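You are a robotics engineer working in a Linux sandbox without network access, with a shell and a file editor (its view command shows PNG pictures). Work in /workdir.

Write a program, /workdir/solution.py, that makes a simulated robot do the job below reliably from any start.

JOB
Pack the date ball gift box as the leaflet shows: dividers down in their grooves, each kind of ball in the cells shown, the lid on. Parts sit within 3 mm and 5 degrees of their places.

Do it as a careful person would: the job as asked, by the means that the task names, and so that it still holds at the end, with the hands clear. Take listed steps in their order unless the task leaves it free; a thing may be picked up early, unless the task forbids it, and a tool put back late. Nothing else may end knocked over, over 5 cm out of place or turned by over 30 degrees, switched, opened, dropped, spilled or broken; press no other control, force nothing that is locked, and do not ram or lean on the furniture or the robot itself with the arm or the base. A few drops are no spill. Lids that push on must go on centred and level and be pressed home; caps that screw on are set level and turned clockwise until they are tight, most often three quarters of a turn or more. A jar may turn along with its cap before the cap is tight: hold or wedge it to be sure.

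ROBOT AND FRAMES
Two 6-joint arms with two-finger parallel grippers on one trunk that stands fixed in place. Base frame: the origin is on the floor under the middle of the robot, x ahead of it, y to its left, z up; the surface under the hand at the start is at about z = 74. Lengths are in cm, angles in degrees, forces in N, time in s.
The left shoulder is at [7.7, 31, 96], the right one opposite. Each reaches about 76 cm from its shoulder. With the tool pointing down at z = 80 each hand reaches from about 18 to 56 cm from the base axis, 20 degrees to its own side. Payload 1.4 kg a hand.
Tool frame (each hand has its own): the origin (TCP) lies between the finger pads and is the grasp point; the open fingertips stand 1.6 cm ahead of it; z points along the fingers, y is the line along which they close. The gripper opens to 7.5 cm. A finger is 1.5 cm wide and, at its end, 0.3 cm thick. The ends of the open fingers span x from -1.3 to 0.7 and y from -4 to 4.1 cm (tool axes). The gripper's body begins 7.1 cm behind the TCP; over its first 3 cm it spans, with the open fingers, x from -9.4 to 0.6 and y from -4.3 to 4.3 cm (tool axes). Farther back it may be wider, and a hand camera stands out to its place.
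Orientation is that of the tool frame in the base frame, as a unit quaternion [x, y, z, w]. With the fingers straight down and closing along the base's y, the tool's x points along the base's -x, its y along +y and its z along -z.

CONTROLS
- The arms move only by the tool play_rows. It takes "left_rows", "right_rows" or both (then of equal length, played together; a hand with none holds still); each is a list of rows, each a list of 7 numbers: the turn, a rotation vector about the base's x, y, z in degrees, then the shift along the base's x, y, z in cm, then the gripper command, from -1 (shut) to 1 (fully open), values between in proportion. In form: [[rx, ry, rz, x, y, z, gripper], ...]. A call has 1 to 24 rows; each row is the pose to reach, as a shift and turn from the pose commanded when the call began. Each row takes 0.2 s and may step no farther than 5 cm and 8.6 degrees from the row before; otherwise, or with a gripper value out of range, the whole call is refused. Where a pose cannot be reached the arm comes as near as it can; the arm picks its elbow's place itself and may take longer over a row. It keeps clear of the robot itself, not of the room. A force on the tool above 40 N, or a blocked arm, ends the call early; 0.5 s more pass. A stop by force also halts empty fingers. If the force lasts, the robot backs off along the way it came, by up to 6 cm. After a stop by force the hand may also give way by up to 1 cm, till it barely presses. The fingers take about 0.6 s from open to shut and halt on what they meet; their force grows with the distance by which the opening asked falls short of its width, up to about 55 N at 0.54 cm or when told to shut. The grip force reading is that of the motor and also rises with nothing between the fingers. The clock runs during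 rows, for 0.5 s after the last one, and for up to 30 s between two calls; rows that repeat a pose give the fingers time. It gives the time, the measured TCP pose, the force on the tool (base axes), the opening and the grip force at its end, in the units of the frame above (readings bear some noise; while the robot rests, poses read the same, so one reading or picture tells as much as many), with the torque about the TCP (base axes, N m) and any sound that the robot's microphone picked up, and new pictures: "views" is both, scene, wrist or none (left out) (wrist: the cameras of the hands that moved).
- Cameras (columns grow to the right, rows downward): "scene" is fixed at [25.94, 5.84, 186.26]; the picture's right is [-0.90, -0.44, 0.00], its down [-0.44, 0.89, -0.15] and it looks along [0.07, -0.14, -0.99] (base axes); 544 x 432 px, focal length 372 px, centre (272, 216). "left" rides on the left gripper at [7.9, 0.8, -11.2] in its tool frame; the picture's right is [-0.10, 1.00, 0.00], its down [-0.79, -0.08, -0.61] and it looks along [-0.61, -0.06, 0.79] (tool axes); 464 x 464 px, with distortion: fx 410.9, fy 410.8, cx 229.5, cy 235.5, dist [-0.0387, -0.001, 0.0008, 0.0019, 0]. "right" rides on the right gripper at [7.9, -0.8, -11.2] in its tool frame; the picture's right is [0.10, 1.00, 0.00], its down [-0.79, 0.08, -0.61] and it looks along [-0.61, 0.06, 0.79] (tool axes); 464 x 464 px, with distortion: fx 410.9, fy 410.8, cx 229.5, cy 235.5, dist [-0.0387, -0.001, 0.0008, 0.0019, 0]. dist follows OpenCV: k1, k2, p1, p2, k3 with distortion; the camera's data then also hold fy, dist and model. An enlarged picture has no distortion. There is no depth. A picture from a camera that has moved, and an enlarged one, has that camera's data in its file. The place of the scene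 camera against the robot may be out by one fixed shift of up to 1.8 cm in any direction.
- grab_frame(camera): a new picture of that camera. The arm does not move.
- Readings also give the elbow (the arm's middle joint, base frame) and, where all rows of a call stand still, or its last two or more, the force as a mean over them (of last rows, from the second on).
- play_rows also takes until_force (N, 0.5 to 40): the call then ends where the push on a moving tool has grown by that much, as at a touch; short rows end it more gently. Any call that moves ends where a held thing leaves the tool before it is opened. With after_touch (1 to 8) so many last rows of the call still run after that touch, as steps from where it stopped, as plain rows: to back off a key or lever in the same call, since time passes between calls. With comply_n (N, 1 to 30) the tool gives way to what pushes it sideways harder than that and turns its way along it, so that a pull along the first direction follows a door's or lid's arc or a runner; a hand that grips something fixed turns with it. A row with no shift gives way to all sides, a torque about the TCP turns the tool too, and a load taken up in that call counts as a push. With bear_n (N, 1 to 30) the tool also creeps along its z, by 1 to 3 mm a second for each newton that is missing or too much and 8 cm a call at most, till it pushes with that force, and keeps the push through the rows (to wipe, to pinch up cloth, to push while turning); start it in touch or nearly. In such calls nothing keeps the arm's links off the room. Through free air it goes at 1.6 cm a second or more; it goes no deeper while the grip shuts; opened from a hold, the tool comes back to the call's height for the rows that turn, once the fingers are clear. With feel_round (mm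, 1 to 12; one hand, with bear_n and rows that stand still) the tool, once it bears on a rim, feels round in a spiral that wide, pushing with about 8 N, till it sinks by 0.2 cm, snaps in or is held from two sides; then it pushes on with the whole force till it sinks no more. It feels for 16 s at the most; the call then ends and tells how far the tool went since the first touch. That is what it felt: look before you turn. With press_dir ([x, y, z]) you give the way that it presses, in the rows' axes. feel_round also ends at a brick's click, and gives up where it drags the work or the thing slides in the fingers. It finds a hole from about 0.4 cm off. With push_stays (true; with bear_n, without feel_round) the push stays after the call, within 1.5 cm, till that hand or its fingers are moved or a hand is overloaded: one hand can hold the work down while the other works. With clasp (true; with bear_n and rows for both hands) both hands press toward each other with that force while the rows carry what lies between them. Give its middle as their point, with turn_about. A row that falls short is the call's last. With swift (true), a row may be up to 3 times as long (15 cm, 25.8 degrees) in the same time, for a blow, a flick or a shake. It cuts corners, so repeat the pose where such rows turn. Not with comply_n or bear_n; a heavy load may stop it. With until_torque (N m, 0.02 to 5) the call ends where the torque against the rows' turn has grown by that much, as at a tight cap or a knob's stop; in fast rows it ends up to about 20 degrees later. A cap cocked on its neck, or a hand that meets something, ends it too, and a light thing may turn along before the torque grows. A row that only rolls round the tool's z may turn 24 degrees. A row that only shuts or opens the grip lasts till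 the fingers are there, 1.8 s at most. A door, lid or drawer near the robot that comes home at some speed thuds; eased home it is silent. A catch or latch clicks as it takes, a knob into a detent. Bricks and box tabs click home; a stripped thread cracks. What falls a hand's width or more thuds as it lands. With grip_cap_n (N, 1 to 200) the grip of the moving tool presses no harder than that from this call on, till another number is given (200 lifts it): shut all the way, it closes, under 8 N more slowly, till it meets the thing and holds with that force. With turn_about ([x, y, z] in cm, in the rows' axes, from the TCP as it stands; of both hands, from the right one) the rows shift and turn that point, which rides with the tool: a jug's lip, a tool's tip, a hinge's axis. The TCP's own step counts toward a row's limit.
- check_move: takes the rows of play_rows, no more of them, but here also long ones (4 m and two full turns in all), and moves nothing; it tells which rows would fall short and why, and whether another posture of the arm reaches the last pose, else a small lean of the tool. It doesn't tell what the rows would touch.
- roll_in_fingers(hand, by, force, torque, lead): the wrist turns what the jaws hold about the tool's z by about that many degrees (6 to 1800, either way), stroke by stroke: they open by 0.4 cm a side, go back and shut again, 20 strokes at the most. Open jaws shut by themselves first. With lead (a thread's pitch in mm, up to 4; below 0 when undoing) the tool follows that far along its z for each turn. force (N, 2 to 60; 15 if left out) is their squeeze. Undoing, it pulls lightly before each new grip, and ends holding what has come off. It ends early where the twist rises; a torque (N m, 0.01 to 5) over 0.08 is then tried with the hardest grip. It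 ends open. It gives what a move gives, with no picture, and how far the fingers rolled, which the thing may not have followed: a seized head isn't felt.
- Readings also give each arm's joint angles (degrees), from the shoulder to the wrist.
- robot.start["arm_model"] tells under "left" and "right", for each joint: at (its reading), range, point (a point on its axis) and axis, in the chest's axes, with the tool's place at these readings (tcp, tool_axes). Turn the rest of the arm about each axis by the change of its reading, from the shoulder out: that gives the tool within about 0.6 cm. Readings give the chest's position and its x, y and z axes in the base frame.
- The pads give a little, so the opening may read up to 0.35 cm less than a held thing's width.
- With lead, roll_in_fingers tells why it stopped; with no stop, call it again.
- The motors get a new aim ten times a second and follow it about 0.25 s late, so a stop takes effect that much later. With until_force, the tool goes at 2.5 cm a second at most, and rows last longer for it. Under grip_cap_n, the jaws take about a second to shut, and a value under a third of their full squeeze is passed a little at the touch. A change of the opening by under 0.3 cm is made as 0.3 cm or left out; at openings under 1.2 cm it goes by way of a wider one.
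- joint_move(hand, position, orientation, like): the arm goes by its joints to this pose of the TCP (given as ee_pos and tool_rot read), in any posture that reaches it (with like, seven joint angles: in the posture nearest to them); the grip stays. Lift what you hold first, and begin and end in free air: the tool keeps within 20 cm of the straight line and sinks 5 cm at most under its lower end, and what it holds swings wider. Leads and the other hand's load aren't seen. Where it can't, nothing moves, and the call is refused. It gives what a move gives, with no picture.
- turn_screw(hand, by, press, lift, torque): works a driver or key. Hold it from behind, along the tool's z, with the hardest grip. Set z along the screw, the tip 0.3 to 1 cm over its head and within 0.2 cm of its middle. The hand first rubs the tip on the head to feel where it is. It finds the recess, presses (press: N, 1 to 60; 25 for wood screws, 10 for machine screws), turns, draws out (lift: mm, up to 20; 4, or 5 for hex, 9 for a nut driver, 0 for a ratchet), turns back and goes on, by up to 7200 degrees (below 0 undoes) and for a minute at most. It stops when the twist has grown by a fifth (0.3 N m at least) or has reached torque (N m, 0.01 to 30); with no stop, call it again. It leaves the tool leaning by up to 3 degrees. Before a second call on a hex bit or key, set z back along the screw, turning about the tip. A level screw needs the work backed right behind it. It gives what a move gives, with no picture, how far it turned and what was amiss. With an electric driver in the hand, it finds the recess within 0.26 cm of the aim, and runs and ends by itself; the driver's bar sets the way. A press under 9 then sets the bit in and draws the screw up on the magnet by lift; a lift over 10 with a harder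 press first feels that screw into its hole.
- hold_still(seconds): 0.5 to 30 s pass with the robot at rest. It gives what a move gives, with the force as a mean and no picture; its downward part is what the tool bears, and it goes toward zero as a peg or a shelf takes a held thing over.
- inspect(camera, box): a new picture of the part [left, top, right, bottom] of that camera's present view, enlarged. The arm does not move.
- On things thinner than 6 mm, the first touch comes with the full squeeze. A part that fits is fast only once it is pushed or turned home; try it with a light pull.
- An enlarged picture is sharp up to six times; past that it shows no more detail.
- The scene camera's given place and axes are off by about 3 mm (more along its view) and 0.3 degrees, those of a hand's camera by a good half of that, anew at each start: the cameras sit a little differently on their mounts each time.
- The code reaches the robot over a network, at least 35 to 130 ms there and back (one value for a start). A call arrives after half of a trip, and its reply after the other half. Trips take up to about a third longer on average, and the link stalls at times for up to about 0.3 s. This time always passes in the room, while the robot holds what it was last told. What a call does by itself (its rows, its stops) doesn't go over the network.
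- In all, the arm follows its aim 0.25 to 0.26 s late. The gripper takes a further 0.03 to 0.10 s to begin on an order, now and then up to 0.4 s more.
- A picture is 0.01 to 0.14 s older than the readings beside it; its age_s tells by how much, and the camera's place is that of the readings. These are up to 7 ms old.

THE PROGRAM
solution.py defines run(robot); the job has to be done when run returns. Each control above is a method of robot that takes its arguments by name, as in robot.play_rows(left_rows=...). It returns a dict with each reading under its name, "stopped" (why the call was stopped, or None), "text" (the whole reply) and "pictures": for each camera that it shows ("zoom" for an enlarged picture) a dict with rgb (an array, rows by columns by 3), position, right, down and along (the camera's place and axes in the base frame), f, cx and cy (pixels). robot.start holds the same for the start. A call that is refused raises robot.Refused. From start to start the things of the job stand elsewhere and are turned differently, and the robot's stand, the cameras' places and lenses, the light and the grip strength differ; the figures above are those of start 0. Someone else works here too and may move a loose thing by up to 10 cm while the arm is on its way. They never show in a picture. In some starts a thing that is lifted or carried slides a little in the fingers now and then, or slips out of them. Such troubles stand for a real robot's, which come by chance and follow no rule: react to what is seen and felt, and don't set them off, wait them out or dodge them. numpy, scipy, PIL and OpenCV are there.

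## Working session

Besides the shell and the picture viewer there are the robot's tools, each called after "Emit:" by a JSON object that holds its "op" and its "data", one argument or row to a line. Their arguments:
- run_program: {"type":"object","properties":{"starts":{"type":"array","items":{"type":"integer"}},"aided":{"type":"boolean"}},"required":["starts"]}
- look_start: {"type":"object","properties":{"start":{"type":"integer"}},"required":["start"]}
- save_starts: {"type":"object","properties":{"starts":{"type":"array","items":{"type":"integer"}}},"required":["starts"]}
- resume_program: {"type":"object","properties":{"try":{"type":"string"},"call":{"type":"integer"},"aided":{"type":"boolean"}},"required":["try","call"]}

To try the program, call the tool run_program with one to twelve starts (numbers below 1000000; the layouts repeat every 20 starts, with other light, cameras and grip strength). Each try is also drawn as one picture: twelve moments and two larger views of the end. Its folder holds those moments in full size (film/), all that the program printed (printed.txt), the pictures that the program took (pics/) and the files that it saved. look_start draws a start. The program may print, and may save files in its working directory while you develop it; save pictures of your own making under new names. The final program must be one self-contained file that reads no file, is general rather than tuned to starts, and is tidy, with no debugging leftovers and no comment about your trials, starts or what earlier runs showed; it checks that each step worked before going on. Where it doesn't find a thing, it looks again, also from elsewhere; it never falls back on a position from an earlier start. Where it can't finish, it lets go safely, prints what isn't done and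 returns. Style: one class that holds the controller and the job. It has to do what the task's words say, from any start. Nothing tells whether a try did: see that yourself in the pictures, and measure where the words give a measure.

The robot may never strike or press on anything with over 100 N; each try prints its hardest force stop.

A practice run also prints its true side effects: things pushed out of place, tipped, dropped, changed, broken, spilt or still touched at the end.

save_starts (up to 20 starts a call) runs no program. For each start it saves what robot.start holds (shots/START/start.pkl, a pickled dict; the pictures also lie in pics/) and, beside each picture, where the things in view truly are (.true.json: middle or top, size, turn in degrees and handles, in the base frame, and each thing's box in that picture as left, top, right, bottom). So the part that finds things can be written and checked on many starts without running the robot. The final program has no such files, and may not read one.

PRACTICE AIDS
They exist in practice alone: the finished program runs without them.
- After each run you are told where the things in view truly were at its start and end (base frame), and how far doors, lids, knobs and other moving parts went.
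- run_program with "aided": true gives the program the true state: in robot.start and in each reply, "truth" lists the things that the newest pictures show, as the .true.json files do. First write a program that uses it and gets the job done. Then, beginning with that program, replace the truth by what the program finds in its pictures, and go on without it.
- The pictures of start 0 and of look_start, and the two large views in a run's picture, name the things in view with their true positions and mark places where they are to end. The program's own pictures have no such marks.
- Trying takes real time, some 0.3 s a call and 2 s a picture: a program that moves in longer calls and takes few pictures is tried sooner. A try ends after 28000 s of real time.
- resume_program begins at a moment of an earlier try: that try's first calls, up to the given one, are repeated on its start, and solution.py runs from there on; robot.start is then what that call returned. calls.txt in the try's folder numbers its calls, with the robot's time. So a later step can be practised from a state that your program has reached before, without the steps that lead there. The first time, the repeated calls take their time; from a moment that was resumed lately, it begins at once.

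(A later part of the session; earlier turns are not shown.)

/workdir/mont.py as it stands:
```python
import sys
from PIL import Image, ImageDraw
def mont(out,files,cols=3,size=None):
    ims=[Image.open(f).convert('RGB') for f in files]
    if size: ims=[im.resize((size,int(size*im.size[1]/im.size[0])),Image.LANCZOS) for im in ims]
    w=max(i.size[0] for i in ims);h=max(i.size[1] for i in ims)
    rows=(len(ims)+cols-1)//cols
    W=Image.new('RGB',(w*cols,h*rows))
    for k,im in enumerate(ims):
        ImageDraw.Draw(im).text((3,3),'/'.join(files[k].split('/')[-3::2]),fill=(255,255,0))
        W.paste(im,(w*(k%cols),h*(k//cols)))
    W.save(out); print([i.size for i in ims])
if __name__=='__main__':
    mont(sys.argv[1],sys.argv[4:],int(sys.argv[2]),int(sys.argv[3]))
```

```bash
cd /workdir; cat src/c_vision.py; cat src/b_models.py; cat src/d_setup.py
```

```text
# ---------------------------------------------------------------- pictures

def camera_frame(picture):
    T = np.eye(4)
    T[:3, :3] = Rot.from_matrix(np.c_[picture["right"], picture["down"], picture["along"]]).as_matrix()
    T[:3, 3] = picture["position"]
    return T


def make_view(picture, eye, hands=(), clutter=()):
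    """A picture, with the body that its camera rides on, and the hands and things that may block its sight."""
    view = Bag(rgb=np.asarray(picture["rgb"], np.float32), eye=eye, hands=hands, clutter=clutter,
               dist=picture.get("dist"), f=np.array([picture["f"], picture.get("fy", picture["f"])], float),
               centre=np.array([picture["cx"], picture["cy"]]) - 0.5)
    return aimed(view)


def aimed(view):
    """Bring the camera's pose and the mask of the grippers up to date."""
    view.pose = pose_of(view.eye) @ view.eye.mount
    view.blind = np.zeros(view.rgb.shape[:2], np.uint8)
    for hand in view.hands:
        for corners in gripper_hulls(hand.width, hand is view.eye):
            pixels, depth = project(view, apply(hand.local, corners))
            if depth.min() > 1:
                cv2.fillConvexPoly(view.blind, cv2.convexHull(pixels.astype(np.int32)), 255)
    return view


def project(view, points):
    """Pixels and depths of points given in the base frame."""
    p = (np.asarray(points, float) - view.pose[:3, 3]) @ view.pose[:3, :3]
    xy = p[..., :2] / np.maximum(p[..., 2:], 0.01)
    if view.dist is not None:
        k1, k2, p1, p2 = view.dist[:4]
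        x, y = np.clip(xy[..., 0], -1.5, 1.5), np.clip(xy[..., 1], -1.5, 1.5)
        r2 = x * x + y * y
        k = 1 + k1 * r2 + k2 * r2 * r2
        xy = np.stack([x * k + 2 * p1 * x * y + p2 * (r2 + 2 * x * x),
                       y * k + 2 * p2 * x * y + p1 * (r2 + 2 * y * y)], -1)
    return xy * view.f + view.centre, p[..., 2]


def rays(view, pixels):
    xy = (np.asarray(pixels, float).reshape(-1, 2) - view.centre) / view.f
    if view.dist is not None:
        xy = cv2.undistortPoints(xy[:, None], np.eye(3), np.asarray(view.dist, float))[:, 0]
    return unit(np.c_[xy, np.ones(len(xy))] @ view.pose[:3, :3].T)


def at_height(view, pixels, z):
    eye, sight = view.pose[:3, 3], rays(view, pixels)
    return eye + sight * ((z - eye[2]) / np.minimum(sight[:, 2], -1e-3))[:, None]


def inside(view, pixels, margin=0):
    h, w = view.rgb.shape[:2]
    return ((pixels >= margin) & (pixels <= np.array([w - 1, h - 1]) - margin)).all(-1)


def sample(image, pixels):
    flat = np.clip(pixels.reshape(-1, 2), -9, 9999).astype(np.float32)
    grid = np.vstack([flat, np.zeros((1024 - len(flat) % 1024, 2), np.float32)]).reshape(-1, 1024, 2)
    out = cv2.remap(image, grid, None, cv2.INTER_LINEAR, borderMode=cv2.BORDER_REPLICATE)
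    return out.reshape((-1,) + image.shape[2:])[:len(flat)].reshape(pixels.shape[:-1] + image.shape[2:])


def tones(rgb):
    """Redness, warmth and log brightness of colours."""
    r, g, b = rgb[..., 0] + 4, rgb[..., 1] + 4, rgb[..., 2] + 4
    return np.stack([(r - g) / (r + g), (r - b) / (r + b), np.log(r + g + b)], -1)


def is_red(t):
    return (t[..., 0] > 0.3) & (t[..., 1] < t[..., 0] + 0.18)


def is_wood(t):
    return (t[..., 1] > 0.14) & (t[..., 1] > t[..., 0] + 0.06)


def cast(origin, dirs, parts):
    """What rays meet first: the distance, the stuff, and the axis of the face."""
    dist, stuff, face = np.full(len(dirs), 1e3), np.full(len(dirs), PLAIN), np.full(len(dirs), 2)
    for part in parts:
        pose, b = pose_of(part), part.shape.blocks.astype(np.float32)
        o, d = apply(inv(pose), origin).astype(np.float32), (dirs @ pose[:3, :3]).astype(np.float32)
        d = 1 / np.where(np.abs(d) < 1e-7, 1e-7, d)
        t0, t1 = d * (b[:, :3].min(0) - o), d * (b[:, 3:6].max(0) - o)
        some = np.flatnonzero(np.minimum(t0, t1).max(1) < np.maximum(t0, t1).min(1))
        t0, t1 = (d[some].T[:, :, None] * (corner - o).T[:, None] for corner in (b[:, :3], b[:, 3:6]))
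        near = np.minimum(t0, t1)
        enter = near.max(0)
        enter = np.where((enter < np.maximum(t0, t1).min(0)) & (enter > 0), enter, 1e4)
        rows, first = np.arange(len(some)), enter.argmin(1)
        hit = enter[rows, first] < dist[some]
        rows, first, some = rows[hit], first[hit], some[hit]
        dist[some], stuff[some], face[some] = enter[rows, first], b[first, 6], near[:, rows, first].argmax(0)
    return dist, stuff, face


def subset(bag, keep):
    return Bag(**{name: value[keep] for name, value in vars(bag).items()})


def edges(view, parts):
    """The edges that a view should show, and the step of tone expected across each."""
    eye, found = view.pose[:3, 3], []
    solids = parts + [thing for thing in view.clutter if not any(thing is part for part in parts)]
    for i, part in enumerate(parts):
        s, pose = part.shape, pose_of(part)
        sight = unit(s.points - apply(inv(pose), eye))
        side = np.cross(sight, s.axes)
        facing = (sight * s.outward < 0).sum(1)
        outline = unit(side) * np.sign((side * s.outward).sum(1))[:, None]
        rounded = s.points + s.bevel[:, None] * (np.where(facing[:, None] == 1, outline, unit(s.outward)) - s.outward)
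        e = Bag(sharp=apply(pose, s.points), point=apply(pose, rounded), side=unit(side) @ pose[:3, :3].T,
                along=s.axes @ pose[:3, :3].T, span=s.span, own=s.stuff, part=np.full(len(side), i))
        found.append(subset(e, (facing > 0) & (norm(side) > 0.15)))
    e = Bag(**{name: np.concatenate([vars(f)[name] for f in found]) for name in vars(found[0])})
    e.pixel, e.depth = project(view, e.point)
    e = subset(e, inside(view, e.pixel, 4) & (e.depth > 3) & (sample(view.blind, e.pixel) == 0))
    e = subset(e, cast(eye, unit(e.sharp - eye), solids)[0] > norm(e.sharp - eye) - 0.06)
    e.scale, far = view.f[0] / e.depth, norm(e.sharp - eye)
    off = e.side * np.maximum(0.04, 1.2 / e.scale)[:, None]
    (d0, s0, f0), (d1, s1, f1) = (cast(eye, unit(e.sharp + s * off - eye), solids) for s in (-1, 1))
    seen = ((d0 < far + 0.6) & (s0 == e.own)) | ((d1 < far + 0.6) & (s1 == e.own))
    seen &= (np.minimum(d0, d1) > far - 0.6) & (s0 != BLANK) & (s1 != BLANK)
    recess = (f0 == f1) & (f0 != 2) & (s0 == WOOD) & (np.abs(d0 - d1) > 0.22)
    e.tone = np.select([(s0 == RED) != (s1 == RED), s0 != s1, (f0 != f1) | recess], [0, 1, 2], -1)
    signs = [2 * (s1 == RED) - 1, 2 * (s1 == WOOD) - 1, np.sign(d0 - d1)]
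    e.sign = np.select([e.tone == 0, e.tone == 1, recess], signs, 1 * (f1 == 2) - 1 * (f0 == 2))
    e.stuff = np.c_[s0, s1]
    e = subset(e, seen & (e.tone >= 0))
    tangent = (project(view, e.point + 0.05 * e.along)[0] - e.pixel) / 0.05
    e.normal = unit(tangent)[:, ::-1] * [1, -1]
    e.normal *= np.sign(((project(view, e.point + 0.05 * e.side)[0] - e.pixel) * e.normal).sum(1))[:, None]
    e.half = unit(tangent) * np.minimum(0.35 * e.span * norm(tangent), 9)[:, None]
    return e


def measure(view, e, reach):
    """Up to three offsets across each edge, within reach, where the picture has the expected step."""
    r = int(np.clip(reach * np.median(e.scale), 2, 60)) + 3
    across, rows = np.arange(-r, r + 1), np.arange(len(e.pixel))
    line = e.pixel[:, None] + across[None, :, None] * e.normal[:, None]
    colour = sample(view.rgb, line[:, :, None] + np.linspace(-1, 1, 7)[:, None] * e.half[:, None, None]).mean(2)
    slope = norm(colour[:, 2:] - colour[:, :-2])
    before, at, after = slope[:, 1:-3], slope[:, 2:-2], slope[:, 3:-1]
    t = tones(colour)
    sides = t[:, 1:-5], t[:, 5:-1]
    step = (sides[1] - sides[0])[rows, :, e.tone]
    step = np.where(e.sign[:, None] == 0, np.abs(step), step * e.sign[:, None]) / STEP_NEEDED[e.tone, None]
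    good = (at > before) & (at >= after) & (at > 5) & (step > 1) & inside(view, line[:, 3:-3], 3)
    good &= sample(view.blind, line[:, 3:-3]) == 0
    for side, other, stuff in zip(sides, sides[::-1], e.stuff.T[:, :, None]):
        good &= np.select([stuff == RED, stuff == WOOD, e.tone[:, None] == 1],
                          [is_red(side), is_wood(side), side[..., 1] < 0.55 * other[..., 1]], True)
    offset = across[3:-3] + 0.5 * (before - after) / np.minimum(before - 2 * at + after, -1e-6)
    merit = np.where(good, at * np.minimum(step, 2), 0)
    best = np.argsort(-merit, axis=1)[:, :3]
    merit, offset = merit[rows[:, None], best], offset[rows[:, None], best]
    return np.where(merit > 0.3 * merit[:, :1], offset, 1e3)


def fit(views, parts, reaches, rigid=False):
    """Move the parts and the cameras, each within its slack, till the models lie on the pictures' edges.

    With rigid, the parts that ride on the first stay as they are on it.
    Each part and view is told how many of its edge points were found, and what share of the expected ones.
    """
    free = [view.eye for view in views] + (parts[:1] if rigid else parts)
    bodies = list({id(b): b for b in free if b.slack is not None}.values())
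    start = [b.local.copy() for b in bodies]
    stiff = np.diag(1 / np.concatenate([b.slack for b in bodies]) ** 2)
    for item in parts + views:
        item.found, item.share = 0, 0.0
    for reach in reaches:
        rows = []
        for k, view in enumerate(views):
            e = edges(aimed(view), parts)
            e = subset(e, (e.tone < 2) | (reach < 0.4) | ((e.span < 0.65) & (reach < 1.2)))
            if not len(e.pixel):
                continue
            offsets = measure(view, e, reach)
            lateral = ((e.pixel - view.centre) / view.f * e.normal).sum(1)
            pull = np.c_[e.normal, -lateral] * e.scale[:, None] @ view.pose[:3, :3].T
            columns = []
            for b in bodies:
                T = pose_of(b)
                share = np.array([rides_on(p, b) for p in parts], float)[e.part] - rides_on(view.eye, b)
                twist = np.radians(1) * np.cross(e.point - T[:3, 3], pull)
                columns.append(share[:, None] * np.c_[twist @ T[:3, :3], pull @ T[:3, :3]])
            rows.append((np.hstack(columns), offsets, e.scale, e.part, np.full(len(offsets), k), e.tone))
        if not rows:
            return
        J, offsets, scale, owner, source, tone = (np.concatenate(column) for column in zip(*rows))
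        drift = np.concatenate([gap(np.eye(4), inv(T) @ b.local) for b, T in zip(bodies, start)])
        x = np.zeros(len(drift))
        for shrink in (1.5, 1.2, 1.0, 0.8, 0.65, 0.5, 0.4, 0.4):
            miss = offsets - (J @ x)[:, None]
            miss = miss[np.arange(len(miss)), np.abs(miss).argmin(1)]
            weight = np.clip(1 - (miss / np.maximum(reach * shrink * scale, 1.2)) ** 2, 0, 1) ** 2
            weight /= 0.5 ** 2 + (max(0.03, 0.3 * reach) * scale) ** 2
            x = np.linalg.solve(J.T @ (J * weight[:, None]) + stiff, J.T @ (weight * (miss + J @ x)) - stiff @ drift)
        for b, step in zip(bodies, x.reshape(-1, 6)):
            b.local = b.local @ moved(np.eye(4), step)
    counted = np.where(np.array([part.name == "box" for part in parts])[owner], tone > 0, tone < 2)
    for items, index in ((parts, owner), (views, source)):
        for i, item in enumerate(items):
            item.found = int((counted & (index == i) & (weight > 0)).sum())
            item.share = item.found / max((counted & (index == i)).sum(), 1)
    for view in views:
        aimed(view)


def step_maps(view, spread):
    """For redness and warmth and twelve directions: whether the picture has such a step close by."""
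    t = tones(cv2.GaussianBlur(view.rgb, (0, 0), 0.8))
    kernel = cv2.getStructuringElement(cv2.MORPH_ELLIPSE, (2 * spread + 1,) * 2)
    maps = []
    for k, kind in enumerate((is_red(t), is_wood(t))):
        dx, dy = (cv2.Sobel(np.ascontiguousarray(t[..., k]), cv2.CV_32F, *order) for order in ((1, 0), (0, 1)))
        strength = np.clip(np.hypot(dx, dy) / (3 * STEP_NEEDED[k]) - 0.4, 0, 1)
        strength *= cv2.dilate(kind.astype(np.uint8), np.ones((5, 5), np.uint8))
        angle = np.degrees(np.arctan2(dy, dx))
        for direction in range(0, 360, 30):
            near = cv2.dilate(strength * (np.abs(wrap(angle - direction)) < 27), kernel)
            maps.append(cv2.GaussianBlur(near, (0, 0), 0.5 * spread))
    return np.array(maps)


def seek(view, parts, span, swing, step):
    """Level poses of a group of parts, within span and swing of the first one's, that suit the outlines best."""
    pose = pose_of(parts[0])
    e = edges(aimed(view), parts)
    e = subset(e, e.tone < 2)
    if len(e.pixel) < 15:
        return []
    e = subset(e, np.unique(np.linspace(0, len(e.pixel) - 1, 140).astype(int)))
    maps = step_maps(view, int(np.clip(0.5 * step * np.median(e.scale), 1, 12)))
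    shifts = np.array(list(product(np.arange(-span, span + 1e-6, step), repeat=2)))
    shifts = np.c_[shifts, np.zeros(len(shifts))]
    results = []
    for yaw in np.linspace(-swing, swing, 2 * int(swing / (4 * step)) + 3):
        about = frame(pose[:3, 3], yaw) @ frame(-pose[:3, 3])
        points = apply(about, e.point)
        tangent = project(view, apply(about, e.point + 0.05 * e.along))[0] - project(view, points)[0]
        angle = bearing((e.normal * e.sign[:, None]).T) + bearing(tangent.T) - bearing(e.half.T)
        pixel = project(view, points + shifts[:, None])[0]
        within = inside(view, pixel)
        x, y = np.moveaxis(np.where(within[..., None], pixel + 0.5, 0).astype(int), -1, 0)
        score = (maps[12 * e.tone + np.round(angle / 30).astype(int) % 12, y, x] * within).mean(1)
        results += [(score[k], frame(shifts[k]) @ about @ pose) for k in np.argsort(-score)[:40]]
    best = []
    for score, T in sorted(results, key=lambda result: -result[0]):
        if len(best) < 3 and all(norm(T[:3, 3] - other[:3, 3]) > 1.5 for _, other in best):
            best.append((score, T))
    return best


# ---------------------------------------------------------------- models of the parts

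def block(x, y, z, stuff, bevel=0.0):
    return [min(x), min(y), min(z), max(x), max(y), max(z), stuff, bevel]


def make_shape(blocks, ends=(), step=0.8):
    """A model made of blocks, with points strung along its edges. The ends are the points by which it is lined up."""
    blocks = np.array(blocks, float)
    rows = []
    for b, a in product(blocks, range(3)):
        length = b[3 + a] - b[a]
        if b[6] == BLANK or length < 0.22:
            continue
        n = max(1, round(length / (step if length > 3 else step / 2)))
        for signs, k in product(product((-1, 1), repeat=2), range(n)):
            outward = np.insert(signs, a, 0)
            point = (b[:3] + b[3:6] + outward * (b[3:6] - b[:3])) / 2
            point[a] = b[a] + length * (k + 0.5) / n
            rows.append([*point, *np.eye(3)[a], *outward, length / n, b[6], b[7]])
    rows = np.array(rows).reshape(-1, 12)
    points, axes, outward = rows[:, :3], rows[:, 3:6], rows[:, 6:9]
    across, filled = np.cross(axes, outward), 0
    for probe in (outward, -outward, across, -across):
        p = (points + 0.01 * probe)[:, None]
        within = ((p > blocks[:, :3]) & (p < blocks[:, 3:6])).all(2)
        filled = filled + (within & (blocks[:, 6] == rows[:, 10:11])).any(1)
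    rows = rows[filled % 2 == 1]
    return Bag(blocks=blocks, points=rows[:, :3], axes=rows[:, 3:6], outward=rows[:, 6:9], span=rows[:, 9],
               stuff=rows[:, 10], bevel=rows[:, 11], ends=np.array(list(ends), float))


def between(half, cuts, width):
    """The stretches that remain of -half..half when slots of this width are cut at these places."""
    ends = [-half] + [c + s * width / 2 for c in cuts for s in (-1, 1)] + [half]
    return list(zip(ends[::2], ends[1::2]))


def box_shape():
    blocks = [block((-5.8, 5.8), (-15, 15), (0, FLOOR), WOOD, 0.1)]
    for s in (-1, 1):
        blocks += [block((s * 4.9, s * 5.3), (-14.5, 14.5), (FLOOR, RIM), WOOD, 0.05),
                   block((-4.9, 4.9), (s * 14.1, s * 14.5), (FLOOR, RIM), WOOD, 0.05)]
        for z, width in (((FLOOR, RIM - 0.2), 0.42), ((RIM - 0.2, RIM), 0.62)):
            blocks += [block((s * 4.6, s * 4.9), y, z, WOOD) for y in between(14.1, PITCH * np.arange(-2, 3), width)]
            blocks += [block(x, (s * 13.8, s * 14.1), z, WOOD) for x in between(4.6, [0], width)]
    return make_shape(blocks)


def divider_shape(long):
    """Along x, standing on z = 0. The long one has five slots from above, a short one has one from below."""
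    half, cuts = (LONG_HALF, PITCH * np.arange(-2, 3)) if long else (SHORT_HALF, [0])
    layers = [((0, 1.07), [], 0), ((1.07, 2.0), cuts, 0.42), ((2.0, CARD_HEIGHT), cuts, 0.62)]
    blocks = [block(x, (-0.145, 0.145), z if long else CARD_HEIGHT - np.array(z), RED)
              for z, slots, width in layers for x in between(half, slots, width)]
    return make_shape(blocks, [(-half, 0, 0), (half, 0, 0)], 0.6)


def rack_shape():
    middle = -2.5 * RACK_PITCH
    blocks = [block((-14.85, 14.85), (middle - 9.38, middle + 9.38), (0, RACK_TOP), WOOD, 0.3)]
    for s, y in product((-1, 1), between(9.25, RACK_PITCH * np.arange(-2.5, 3), 0.6)):
        blocks.append(block((s * 2.2, s * 3.4), middle + np.array(y), (RACK_TOP, RACK_TOP + 0.7), WOOD))
    return make_shape(blocks)


def lid_shape():
    top = LID_HEIGHT
    blocks = [block((-5.73, 5.73), (-0.8, 0.8), (top, top + 0.03), WOOD),
              block((-1.3, 1.3), (-1.3, 1.3), (top, top + KNOB_HEIGHT), BLANK)]
    for s in (-1, 1):
        blocks += [block((s * 5.4, s * 5.7), (-14.9, 14.9), (0, top), RED),
                   block((-5.4, 5.4), (s * 14.6, s * 14.9), (0, top), RED),
                   block((s * 4.2, s * 5.4), (-14.6, 14.6), (top - 0.3, top), RED),
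                   block((-4.2, 4.2), (s * 13.4, s * 14.6), (top - 0.3, top), RED),
                   block((s * 5.7, s * 5.73), (-0.8, 0.8), (0, top), WOOD)]
    return make_shape(blocks, product((-5.4, 5.4), (-14.6, 14.6), [0]))


def ball_shape():
    return make_shape([block((-r, r), (-r, r), (-h, h), BLANK) for r, h in ((1.7, 0.6), (1.2, 1.6))], [(0, 0, 0)])


def gripper_hulls(width, own):
    """Corners of convex pieces that cover a gripper, in its tool frame."""
    sections = [(1.9, -1.0, 0.8, 0.5), (-1.6, -3.0, 1.1, 1.15), (-5.2, -5.4, 1.5, 2.8), (-7.1, -9.4, 1.6, 3.1)]
    hulls = [[(x, s * (width / 2 + y), z) for z, *xs, thick in pair for x in xs for y in (-0.2, thick)]
             for s in (-1, 1) for pair in zip(sections, sections[1:])]
    hulls.append(list(product((-9.4, -0.5 if own else 1.6), (-5.2, 5.2), (-6.6, -10.2))))
    return hulls if own else hulls + [list(product((-8, -1), (-3.5, 3.5), (-10, -22))),
                                      list(product((-1, 10), (-3, 3), (-9, -14)))]


def body(name, shape, local, parent=None, slack=None, kind=None):
    """Something with a pose, which may ride on another body."""
    return Bag(name=name, shape=shape, local=local, parent=parent, slack=slack, kind=kind, seen=False)


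def pose_of(thing):
    return thing.local if thing.parent is None else pose_of(thing.parent) @ thing.local


def rides_on(thing, other):
    return thing is other or (thing.parent is not None and rides_on(thing.parent, other))


def attach(thing, parent, slack):
    pose = pose_of(thing)
    thing.parent, thing.slack = parent, slack
    thing.local = pose if parent is None else inv(pose_of(parent)) @ pose


# ---------------------------------------------------------------- the robot

def sense(arm, reply):
    """Take in an arm's readings. The place of the tool is given more finely than the joint angles."""
    q = np.array(reply[arm.name + "_joint angles"])[JOINTS]
    T, J, _ = forward(arm, q)
    arm.q = q + np.linalg.pinv(J[3:]) @ (reply[arm.name + "_ee_pos"] - T[:3, 3])
    arm.read = forward(arm, arm.q)[0]
    arm.hand.local, arm.hand.width = true_pose(arm, arm.read), reply[arm.name + "_grip_width"]


def make_arm(start, name):
    model, picture = start["arm_model"][name], start["pictures"][name]
    chest, tool = frame(start["chest position"]), frame(model["tcp"])
    chest[:3, :3] = np.array(start["chest axes"]).T
    tool[:3, :3] = Rot.from_matrix(np.array(model["tool_axes"]).T).as_matrix()
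    axes, points, zero, limits = (np.array(model[key], float)[JOINTS] for key in ("axis", "point", "at", "range"))
    limits[ELBOW, 0] = LEAST_BEND
    arm = Bag(name=name, side=1 if name == "left" else -1, chest=chest, tool=tool, axes=unit(axes), points=points,
              zero=zero, limits=limits, base=apply(chest, points[0]), hand=body(name, None, None, slack=HAND_SLACK),
              opening=FULL_OPENING, pickup=None, least_width=0, adrift=False, sag=np.zeros(6), drag=JOINT_DRAG,
              site="start", bias=np.zeros(6), biases={})
    sense(arm, start)
    arm.mount = arm.hand.mount = inv(arm.read) @ camera_frame(picture)
    arm.command, arm.lens = arm.read, make_view(picture, arm.hand)
    return arm
```

```bash
cd /workdir; cat src/a_geometry.py; cat devtail.py; cat an63.py
```

```text
"""Pack the date ball gift box: dividers, balls by the leaflet's key, lid.

Each part is a model made of blocks, fitted to the edges in the pictures. The fit also tells where
the hands truly are, so every close move is steered by what the cameras see. While one hand sets a
divider or the lid, the other hand's camera watches from the side. Lengths are in cm, angles in degrees.
"""
from collections import Counter
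from contextlib import suppress
from functools import partial
from itertools import product
from types import SimpleNamespace as Bag

import cv2
import numpy as np
from scipy.spatial.transform import Rotation as Rot

TABLE_Z = 74.0
PITCH, FLOOR, RIM = 4.6, 0.8, 3.0                # the box: cell size, height of its floor and its rim
CARD_HEIGHT, LONG_HALF, SHORT_HALF = 2.2, 14.0, 4.8
RACK_TOP, RACK_PITCH = 1.2, 3.09
LID_HEIGHT, KNOB_HEIGHT, LID_REST = 4.0, 2.2, 0.9
BALL_RADIUS, BALL_Z = 1.66, TABLE_Z + 1.85       # a ball lies on the table or on the thin tray
CELLS = np.array([(x, y, FLOOR + 1.6) for x in (PITCH / 2, -PITCH / 2) for y in PITCH * np.arange(2.5, -3, -1)])
FULL_OPENING, FINGER_TIP, LEAST_BEND = 7.5, 1.6, 24
PLATE_X, PLATE_Z = 19.0, 84.3                    # the front edge of the robot's mounting plate
BODY_CORNERS = (17.3, 99, -11.7), (17.3, 10, -6)  # of that plate and of the trunk, in the chest's axes
SHOULDER_RADIUS, BODY_GAP, ARM_GAP = 6.5, 1.7, 6.0
TIP_OUTLINE = np.array([(0.72, 0.42, 0), (0.61, 0.23, 1.5), (0.53, 0, 1.5), (-0.8, 0.04, 1.6)])
PLAIN, WOOD, RED, BLANK = range(4)               # what a block is made of; BLANK only hides things
STEP_NEEDED = np.array([0.13, 0.10, 0.10])       # least step of redness, warmth, brightness at an edge
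WINDOW_LOSS = 0.7                                # fewer edges show through the lid's tinted window
KINDS = ["coconut", "plain date", "sesame", "pistachio"]
PRINTED_TONES = np.array([(0.1, 0.12, -0.3), (0.32, 0.35, -1.3),   # of each kind on the leaflet, against its paper
                          (0.2, 0.37, -0.6), (0.08, 0.39, -0.9)])
BALL_GRIP, FULL_GRIP, BALL_TILTS = 1.5, 200, np.arange(-14, 36, 7)
BALL_OPENING, CAGE_OPENING = 4.8, 2.9            # round a loose ball; round the top of one that lies in its cell
BALL_IN_HAND, KNOB_IN_HAND = np.array([-0.15, 0, 0.85]), np.array([-0.3, 0, 0.7])
SURVEY_SPOTS = [(-4, 33), (8, 33), (-10, 33), (0, 45), (0, 20),    # where to look for balls, counted from the box
                (-12, 12), (-12, -8), (10, 12), (10, -8), (0, -22)]
CARD_HEAD_START, LID_HEAD_START = 0.45, 0.25     # by so much one end goes in before the other
JOINTS = [0, 1, 3, 4, 5, 6]
SHOULDER, ELBOW = 1, 2                           # the shoulder raises and lowers the hand most exactly
JOINT_DRAG = np.array([0.22, 0.8, 0.48, 0.5, 0.55, 0.36])       # first guess of each joint's dead band
JOINT_SCATTER = np.array([0.07, 0.06, 0.13, 0.15, 0.13, 0.11])  # how exactly each joint can be set
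JOINT_RUN_UP = np.array([0.3, 0.3, 0.4, 0.7, 0.6, 0.5])         # the shortest move that ends so exactly
JOINT_STIFFNESS = np.array([80, 80, 80, 10, 10, 10])            # N m per radian
HAND_SPHERES = np.array([(0, 0, -0.5, 3.5), (-2.5, 0, -4, 4.5), (-1.5, 0, -8.5, 5), (-7, 0, -8.5, 5),
                         (-4.4, 0, -14, 5), (7.9, 0, -11.2, 3)])
OPEN_FINGERS = np.linspace([(x, y, 1.6) for x in (-1, 0.8) for y in (-2.7, 2.7)],
                           [(x, y, -5.2) for x in (-5.4, 1.5) for y in (-4.5, 4.5)], 8).reshape(-1, 3)
UP = np.array([0.0, 0.0, 1.0])

# How far a fit may move a body: turns about, then shifts along, its own axes.
HAND_SLACK = (2.0, 2.0, 2.0, 0.6, 0.6, 0.6)
RESTING_SLACK = (0.01, 0.01, 0.7, 0.3, 0.3, 0.005)
FALLEN_SLACK = (3.0, 8.0, 1.0, 0.5, 0.5, 1.0)
RACKED_SLACK = (10.0, 0.1, 0.6, 0.2, 0.06, 0.01)
SEATED_SLACK = (1.0, 0.1, 0.3, 0.07, 0.04, 0.02)
PINCHED_SLACK = (0.5, 3.0, 0.5, 0.4, 0.15, 0.4)
KNOB_SLACK = (1.5, 1.5, 2.0, 0.3, 0.3, 0.3)
GROOVED_SLACK = (1.0, 2.0, 0.3, 0.07, 0.06, 0.5)


# ---------------------------------------------------------------- geometry

def frame(pos=(0, 0, 0), yaw=0.0, pitch=0.0, roll=0.0):
    T = np.eye(4)
    T[:3, :3] = Rot.from_euler("ZYX", [yaw, pitch, roll], degrees=True).as_matrix()
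    T[:3, 3] = pos
    return T


def tool_frame(pos, yaw=0.0, tilt=0.0):
    """Fingers down, leaning forward by tilt in the direction yaw, with the camera behind them."""
    return frame(pos, yaw, 180 - tilt)


def turn(rotvec):
    return cv2.Rodrigues(np.radians(np.asarray(rotvec, float)))[0]


def inv(T):
    return np.linalg.inv(T)


def apply(T, points):
    return np.asarray(points, float) @ T[:3, :3].T + T[:3, 3]


def gap(A, B):
    """Turn and shift that take pose A to pose B, in the outer axes."""
    return np.r_[Rot.from_matrix(B[:3, :3] @ A[:3, :3].T).as_rotvec(degrees=True), B[:3, 3] - A[:3, 3]]


def moved(T, step):
    M = np.eye(4)
    M[:3, :3] = turn(step[:3]) @ T[:3, :3]
    M[:3, 3] = T[:3, 3] + step[3:]
    return M


def raised(T, height):
    return frame(height * UP) @ T


def levelled(T, pivot=0.0):
    """The same pose turned upright about a point at this height in it."""
    return raised(frame(apply(T, pivot * UP), yaw_of(T)), -pivot)


def yaw_of(T):
    return np.degrees(np.arctan2(T[1, 0], T[0, 0]))


def bearing(vector):
    return np.degrees(np.arctan2(vector[1], vector[0]))


def wrap(angle, period=360):
    return (angle + period / 2) % period - period / 2


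def norm(v):
    return np.linalg.norm(v, axis=-1)


def unit(v):
    return v / np.maximum(norm(v), 1e-9)[..., None]


def forward(arm, q):
    """Tool pose, Jacobian (per degree) and joint places of an arm at these joint angles."""
    R, p = arm.chest[:3, :3], arm.chest[:3, 3]
    axes, places = [], []
    for axis, point, angle in zip(arm.axes, arm.points, q - arm.zero):
        axes.append(R @ axis)
        places.append(R @ point + p)
        R = R @ turn(axis * angle)
        p = places[-1] - R @ point
    T = np.eye(4)
    T[:3, :3], T[:3, 3] = R @ arm.tool[:3, :3], R @ arm.tool[:3, 3] + p
    axes, places = np.array(axes), np.array(places)
    return T, np.vstack([axes.T, np.radians(1) * np.cross(axes, T[:3, 3] - places).T]), places


def inverse(arm, goal, q, margin=2.0):
    """Joint angles for a pose, and by how much it is missed. The place counts for more than the turn."""
    weight = np.array([1, 1, 1, 5, 5, 5])
    low, high = arm.limits[:, 0] + margin, arm.limits[:, 1] - margin
    q = np.clip(q, low, high)
    for _ in range(40):
        T, J, _ = forward(arm, q)
        miss, J = gap(T, goal) * weight, J * weight[:, None]
        step = np.linalg.solve(J.T @ J + 1e-3 * np.eye(6), J.T @ miss)
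        J = J * ~(((q <= low) & (step < 0)) | ((q >= high) & (step > 0)))
        step = np.linalg.solve(J.T @ J + 1e-3 * np.eye(6), J.T @ miss)
        q = np.clip(q + step * min(1, 20 / max(np.abs(step).max(), 1e-9)), low, high)
        if np.abs(step).max() < 1e-3:
            break
    return q, norm(miss)


def arm_spheres(arm, q):
    """Centres and radii of spheres that cover an arm from its elbow on."""
    T, _, places = forward(arm, q)
    links = np.vstack([np.linspace(places[2], places[3], 5), places[4]])
    return np.vstack([apply(T, HAND_SPHERES[:, :3]), links]), np.r_[HAND_SPHERES[:, 3], [5] * 6]


def arms_gap(arm, q, other, other_q):
    (a, a_radii), (b, b_radii) = arm_spheres(arm, q), arm_spheres(other, other_q)
    return (norm(a[:, None] - b) - a_radii[:, None] - b_radii).min()


def body_gap(arm, T):
    """The room that a hand at this pose has from the robot's mounting plate, trunk and shoulder."""
    centres = apply(T, HAND_SPHERES[:, :3])
    x, y, z = apply(inv(arm.chest), centres).T
    gaps = [norm(np.maximum(np.c_[x, np.abs(y), z] - corner, 0)) for corner in BODY_CORNERS]
    gaps.append(norm((centres - arm.base)[:, :2]) - SHOULDER_RADIUS)
    return (np.array(gaps) - HAND_SPHERES[:, 3]).min() - BODY_GAP


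def overhang(arm, T, point):
    """By how much the sight from a hand at this pose to a point passes under the edge of the mounting plate."""
    eye = (T @ arm.hand.mount)[:3, 3]
    return max(0, PLATE_Z - np.interp(PLATE_X, (eye[0], point[0]), (eye[2], point[2])))


def tip_frame(pos, yaw=0.0, tilt=0.0):
    """The tool's pose when the fingertips are at pos."""
    return tool_frame(pos, yaw, tilt) @ frame((0, 0, -FINGER_TIP))


def holding(point, in_hand, yaw, tilt):
    """The tool's pose when this point of the hand is at that point."""
    return tool_frame(point, yaw, tilt) @ frame(-in_hand)


def lowest_tip(tilt):
    """The point of the fingertips' edge that is lowest at this tilt, in the tool frame."""
    return np.array([np.clip(tilt / 20 - 0.15, -0.8, 0.5), 0, FINGER_TIP])


def paced(start, poses):
    """The same poses, with more put between those that lie too far apart for a row."""
    rows = []
    for T in poses:
        step = gap(start, T)
        n = int(max(norm(step[:3]) / 8.2, norm(step[3:]) / 4.6)) + 1
        rows += [moved(start, step * k / n) for k in range(1, n + 1)]
        start = T
    return rows


def rest_angles(arm, goal):
    """Joint angles from which a pose is best sought: the elbow up, the arm swung toward it."""
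    side, radial = np.sign(arm.axes[0][2]), bearing(goal[:3, 3] - arm.base)
    return np.array([side * radial, 35, 75, 60, 90, side * wrap(radial - bearing(goal[:3, 1]) + 90)])


def swing(arm, T):
    return np.kron(np.eye(2), frame(yaw=bearing(T[:3, 3] - arm.base))[:3, :3])


def slant(arm, T):
    """How far a thing at this pose moves along its own x and y for each cm that the shoulder raises it."""
    r = (T[:3, 3] - arm.base) @ T[:3, :3]
    return r[:2] * -r[2] / norm(r[:2]) ** 2


def true_pose(arm, read):
    """Where the hand is when its motors read this pose. The error swings round with the arm."""
    return moved(read, swing(arm, read) @ arm.bias)


def read_pose(arm, true):
    read = true
    for _ in range(3):
        read = moved(true, -swing(arm, read) @ arm.bias)
    return read


def viewpoint(arm, target, heading, elevation, distance):
    """The pose of a hand whose camera has the target in the upper part of its picture, clear of the fingers."""
    sight = arm.hand.mount[:3, :3] @ unit(np.array([0, -0.3, 1]))
    T = tool_frame((0, 0, 0), heading, 90 - elevation - np.degrees(np.arctan2(-sight[0], sight[2])))
    T[:3, 3] = target - T[:3, :3] @ (arm.hand.mount[:3, 3] + distance * sight)
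    return T


# ---- development harness
import pickle, time, copy, os
np.set_printoptions(precision=2, suppress=True, linewidth=170)
_N = [0]
_P = [None]
def draw(view, parts, k=1):
    im = cv2.resize(view.rgb.astype(np.uint8), None, fx=k, fy=k, interpolation=cv2.INTER_CUBIC)
    e = edges(aimed(view), parts)
    for p, h, t in zip(e.pixel, e.half, e.tone):
        a, b = ((p - 0.5 * h + .5) * k - .5) * 16, ((p + 0.5 * h + .5) * k - .5) * 16
        cv2.line(im, tuple(a.astype(int)), tuple(b.astype(int)), [(0, 255, 0), (0, 0, 255), (0, 255, 255)][t], 1, cv2.LINE_AA, 4)
    return im
_fit = fit
def fit(views, parts, reaches, *a, **k):
    n = _N[0] = _N[0] + 1
    keep = [v.rgb for v in views]
    for v in views: v.rgb = v.rgb.astype(np.uint8)
    pickle.dump((views, parts, reaches, a, k), open(f'fit{n:03d}.pkl', 'wb'))
    for v, r in zip(views, keep): v.rgb = r
    before = [v.eye.local for v in views]; t = time.process_time()
    out = _fit(views, parts, reaches, *a, **k)
    print(f' fit{n:03d} c{_P[0].robot.n} {time.process_time()-t:.1f}s', ' '.join(f'{p.name[:3]}:{p.found}/{p.share:.2f}' for p in parts[:1]+parts[1:][-1:]),
          *[f'{v.eye.name[0]}={v.share:.2f}{gap(b, v.eye.local)}' for b, v in zip(before, views)])
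    cv2.imwrite(f'fit{n:03d}.jpg', np.hstack([draw(v, parts) for v in views if v.rgb.shape[0] == 464])[..., ::-1])
    return out
class Spy:
    def __init__(s, robot): s.r, s.start, s.Refused, s.n, s.log = robot, robot.start, robot.Refused, 0, []
    def __getattr__(s, name):
        def call(**kw):
            if name == 'play_rows' and s.__dict__.get('drop') is not None:
                key = [k for k in kw if k.endswith('_rows')][0]; rows = kw[key] = [list(r) for r in kw[key]]
                far = np.array([norm(np.array(r[3:5])) for r in rows])
                if far[-1] > 5 and rows[0][6] == -1:
                    k = int(np.argmax(far >= s.drop * far[-1])); s.drop = None; print('DROP at row', k, 'of', len(rows))
                    for r in rows[max(k - 1, 0):k + 1]: r[6] = 0.6
            r = getattr(s.r, name)(**kw); s.n += 1
            if r.get('stopped') or 'out of reach' in r['text']: print(' !!', s.n, name, r['stopped'], [l for l in r['text'].split('\n') if 'reach' in l or 'stop' in l])
            s.log.append((name, kw, {k: v for k, v in r.items() if k != 'pictures'}))
            if 'left_ee_pos' in r: s.last = r
            if r.get('truth'):
                s.truth = r['truth']; s.box = [b for b in s.truth if b['name'] == 'wooden gift box'] or s.__dict__.get('box')
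            return r
        return call
_drive = Packer.drive
def drive(self, arm, path, free):
    q0 = arm.q; ok = _drive(self, arm, path, free)
    if VERBOSE: print(f'  {arm.name[0]} c{self.robot.n} dq{path[-1]-q0} err{arm.q-path[-1]} xyz{(arm.read-forward(arm,path[-1])[0])[:3,3]}', 'sd', round(arm.sag[1],2), round(arm.drag[1],2))
    return ok
Packer.drive = drive
VERBOSE = True
_offset, _landing, _bear = Packer.offset, Packer.landing, Packer.bear
def true_offset(P, part, place):
    t = getattr(P.robot, '__dict__', {}).get('truth') or []
    box = P.robot.__dict__.get('box')
    if not box or part.kind is None: return []
    B = frame((*box[0]['centre'][:2], 74), wrap(box[0]['yaw'] + 90, 180)) @ place
    c = [apply(inv(B), b['centre']) for b in t if 'ball' in b['name']]
    return ['true', min(c, key=norm)] if c and min(map(norm, c)) < 3 else []
def offset(self, part, place):
    import sys
    o = _offset(self, part, place); who = sys._getframe(1).f_code.co_name
    if who not in ('landing', 'line_up', 'enter'): print(who, o.ravel(), *true_offset(self, part, place))
    return o
def landing(self, *a):
    import sys
    r = _landing(self, *a)
    if sys._getframe(1).f_code.co_name == 'line_up': print('align', round(r[0], 2), r[1].ravel())
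    return r
def bear(self, arm, goal, force, point):
    r = _bear(self, arm, goal, force, point); print('bear', force, np.array(self.robot.last[arm.name + '_ft_force']), gap(goal, arm.read)); return r
Packer.offset, Packer.landing, Packer.bear = offset, landing, bear
_sink = Packer.sink
def sink(self, arm, angle):
    _sink(self, arm, angle); self.sunk = True
_watch = Packer.watch
def watch(self, arm, part, coarse=False):
    r = _watch(self, arm, part, coarse)
    if self.__dict__.pop('sunk', 0) and len(part.shape.points):
        loc = inv(self.box.local) @ pose_of(part); k = [d is part for d in self.dividers]
        pl = frame((0, 0, RIM)) if part is self.lid else frame((0, 0, RIM), 90) if k[0] else frame((0, PITCH * (k.index(True) - 3), RIM))
        print('enter', _offset(self, part, pl).ravel(), r)
    if not r: print('watch failed')
    elif part.kind is not None and part.parent is self.box:
        c = CELLS[norm(CELLS - part.local[:3, 3]).argmin()]; print('rests', part.share, part.local[:3, 3] - c, *true_offset(self, part, frame(c)))
    return r
Packer.sink, Packer.watch = sink, watch
_take, _let, _survey = Packer.take_ball, Packer.let_go, Packer.survey
def take_ball(self, arm, ball, tilt):
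    g, c = self.grasp_on(arm, ball.local[:3, 3], tilt); print('take', arm.name, KINDS[ball.kind], ball.local[:3, 3], tilt, 'turn', round(wrap(bearing(g[:3, 1]) - 90 - bearing(g[:3, 3] - arm.base))), 'cost', round(c)); ok = _take(self, arm, ball, tilt)
    print('took', ok, 'width', arm.hand.width, 'force', self.robot.last[arm.name + '_finger_force'], 'in hand', ball.local[:3, 3]); return ok
def survey(self):
    _survey(self); print('surveyed', len(self.loose()), [(b.kind, *b.local[:2, 3].round().astype(int).tolist()) for b in self.loose()])
Packer.take_ball, Packer.survey = take_ball, survey
_gather, _rescue = Packer.gather, Packer.rescue
def gather(self, ball, cell, headings):
    print('gather', cell, ball.local[:3, 3] - CELLS[cell]); arm = _gather(self, ball, cell, headings)
    if arm: print('gathered', arm.name, arm.hand.width, np.array(self.robot.last[arm.name + '_ft_force']), 'tips', apply(inv(self.box.local) @ arm.hand.local, [(0.5, 0, 1.6), (-0.8, 0, 1.6)]).ravel() - np.tile(CELLS[cell], 2))
    return arm
def rescue(self):
    checkpoint(self); print('== rescue'); return _rescue(self)
Packer.gather, Packer.rescue = gather, rescue
_tipshift = fingertip_shift
def fingertip_shift(views):
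    s = _tipshift(views); print('tips', s, _tipshift(views[:1]), _tipshift(views[1:])); return s
_park = Packer.park
def park(self, arm):
    import sys
    if sys._getframe(1).f_code.co_name == 'travel': print(' !! in the way:', arm.name, self.robot.n)
    _park(self, arm)
Packer.park = park
_pin = pinpoint
def pinpoint(guess, spread, sightings):
    c = _pin(guess, spread, sightings); print(' pin', c, 'seen', *[s - c for e, s in sightings[-2:]]); return c
def keep(P, tag, view):
    v = copy.deepcopy(view); v.rgb = v.rgb.astype(np.uint8)
    pickle.dump(v, open(f'view_{tag}_{P.robot.n:03d}.pkl', 'wb'))
def checkpoint(P):
    r, P.robot = P.robot, None
    pickle.dump((vars(P), _N[0]), open(f'state{r.n:03d}.pkl', 'wb')); P.robot = r
    print('== checkpoint', r.n)
def wrapped(name):
    f = getattr(Packer, name)
    def g(self, *a, **k):
        checkpoint(self); print('==', name, *[x for x in a if isinstance(x, (int, str, tuple, np.integer))])
        return f(self, *a, **k)
    setattr(Packer, name, g)
for _n in CHECKS:
    if hasattr(Packer, _n): wrapped(_n)
def run(robot):
    import sys
    out, sys.stdout = sys.stdout, open('dev.txt', 'w', buffering=1)
    spy = Spy(robot)
    try:
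        if RESUME:
            P = _P[0] = Packer.__new__(Packer); P.packed = {}; state, _N[0] = pickle.load(open(RESUME, 'rb')); vars(P).update(state); P.robot = spy; vars(P).setdefault('plate', body('plate', make_shape([block((0, PLATE_X), (-60, 60), (TABLE_Z, PLATE_Z), BLANK)]), frame()))
            for a in P.arms: vars(a).setdefault('least_width', 0)
            spy.n = int(RESUME[-7:-4])
        else:
            P = _P[0] = Packer(spy)
        exec(SCRIPT, {**globals(), "P": P}) if SCRIPT else P.pack()
    except Exception as e:
        import traceback; traceback.print_exc(file=sys.stdout); print('FAILED', repr(e), file=out)
    finally:
        pickle.dump(spy.log, open('log.pkl', 'wb'))
        sys.stdout = out
        print(*[l for l in open('dev.txt') if l.startswith('Stopped')], 'cpu', round(time.process_time()), 'calls', spy.n)
_spot = spot_balls
def spot_balls(view, near=None, span=0.0):
    r = _spot(view, near, span)
    if near is not None and not r:
        view.near = near.copy(), span; keep(_P[0], 'miss', view); print('missed', _P[0].robot.n)
    return r
_trace = trace
def trace(views, centre, reach):
    import sys
    c, m = _trace(views, centre, reach); f = sys._getframe(1)
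    if f.f_code.co_name == 'review':
        P, cell, ball = _P[0], f.f_locals['cell'], f.f_locals['ball']
        print('review', f.f_locals['arm'].name, cell, ball.kind, m, (c - centre)[:2], (ball.local[:3, 3] - centre)[:2], *true_offset(P, ball, frame(centre)))
        if not os.path.exists(f'view_rev{views[0].eye.name}.pkl'): pickle.dump(views[0], open(f'view_rev{views[0].eye.name}.pkl', 'wb'))
    return c, m
from rp import *
d='runs/061_start719/pics'; B=frame((30.9,5.95,74),8); P=setup(719,d,B)
P.right.hand.local=frame((0,-200,200)); ims=[]
for n,w,cells in [(540,3.1,4),(584,3.1,5),(612,3.1,6),(629,4.2,7),(641,3.6,7),(655,3.1,7),(670,3.7,8),(675,4.2,8),(687,3.6,8),(701,3.1,8),(714,3.1,8),(739,3.1,8),(742,3.1,8),(747,3.1,8),(751,3.1,8),(777,3.1,8)]:
    fill(P,[0,1,2,3,4,5,7,6][:cells]); arm=P.left; arm.hand.width=w; arm.bias=np.zeros(6); P.box.local=B
    p=pic(f'{d}/{n}_left.png'); T=camera_frame(p)@inv(arm.mount); arm.q=rest_angles(arm,T)
    if w<3.3: P.balls.append(body('ball',ball_shape(),frame(BALL_IN_HAND),arm.hand))
    v=P.view_of(arm,p); parts=P.with_load(P.box); h0=arm.hand.local; res=[]; load=[q.local for q in parts]
    for _,pose in seek(aimed(v),parts,5,6,0.5):
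        P.box.local=pose; arm.hand.local=h0; fit([v],parts,(1.6,1,.5),rigid=True); fit([v],parts,(1,1,.5,.25,.15),rigid=True)
        h=B@inv(P.box.local)@arm.hand.local; res.append((v.share,v.found,h))
        P.box.local=B; arm.hand.local=h0
    res.sort(key=lambda r:-r[0]*r[1])
    print(n,'q',arm.q.round(),*[f'\n     {s:.2f} {f} bias {swing(arm,arm.read).T@gap(arm.read,h)}' for s,f,h in res])
    arm.hand.local=res[0][2]; ims.append(cv2.resize(draw(v,parts),(400,400)))
Image.fromarray(np.vstack([np.hstack(ims[k:k+4]) for k in range(0,16,4)])).save('v/m.png')
```

```bash
cd /workdir; ls runs/061_start719/pics | grep -v json | awk -F_ '$1>=650 && $1<=780' | tr '\n' ' '; echo; d=runs/061_start719/pics; python3 mont.py v/m.png 4 400 $d/654_right.png $d/674_right.png $d/700_right.png $d/702_zoom.png $d/706_right.png $d/713_right.png $d/715_zoom.png $d/725_right.png $d/727_zoom.png $d/738_right.png $d/740_zoom.png $d/746_right.png; fs=""; for s in 700 701 702 703 704 705 707 709 713 716 718; do f=$(ls runs/061_start$s/pics/*_right.png | tail -1); fs="$fs $f"; done; python3 mont.py v/m2.png 4 400 $fs
```

```text
654_right.png 655_left.png 656_zoom.png 661_left.png 662_zoom.png 665_left.png 666_zoom.png 670_left.png 671_zoom.png 674_right.png 675_left.png 676_zoom.png 680_left.png 681_zoom.png 687_left.png 688_zoom.png 690_left.png 692_left.png 694_left.png 700_right.png 701_left.png 702_zoom.png 706_right.png 713_right.png 714_left.png 715_zoom.png 719_right.png 725_right.png 726_left.png 727_zoom.png 732_right.png 738_right.png 739_left.png 740_zoom.png 742_left.png 743_zoom.png 746_right.png 747_left.png 748_zoom.png 751_left.png 752_zoom.png 755_left.png 756_zoom.png 766_left.png 768_left.png 770_left.png 776_right.png 777_left.png 778_zoom.png 780_left.png 
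[(400, 400), (400, 400), (400, 400), (400, 400), (400, 400), (400, 400), (400, 400), (400, 400), (400, 400), (400, 400), (400, 400), (400, 400)]
[(400, 400), (400, 400), (400, 400), (400, 400), (400, 400), (400, 400), (400, 400), (400, 400), (400, 400), (400, 400), (400, 400)]
```

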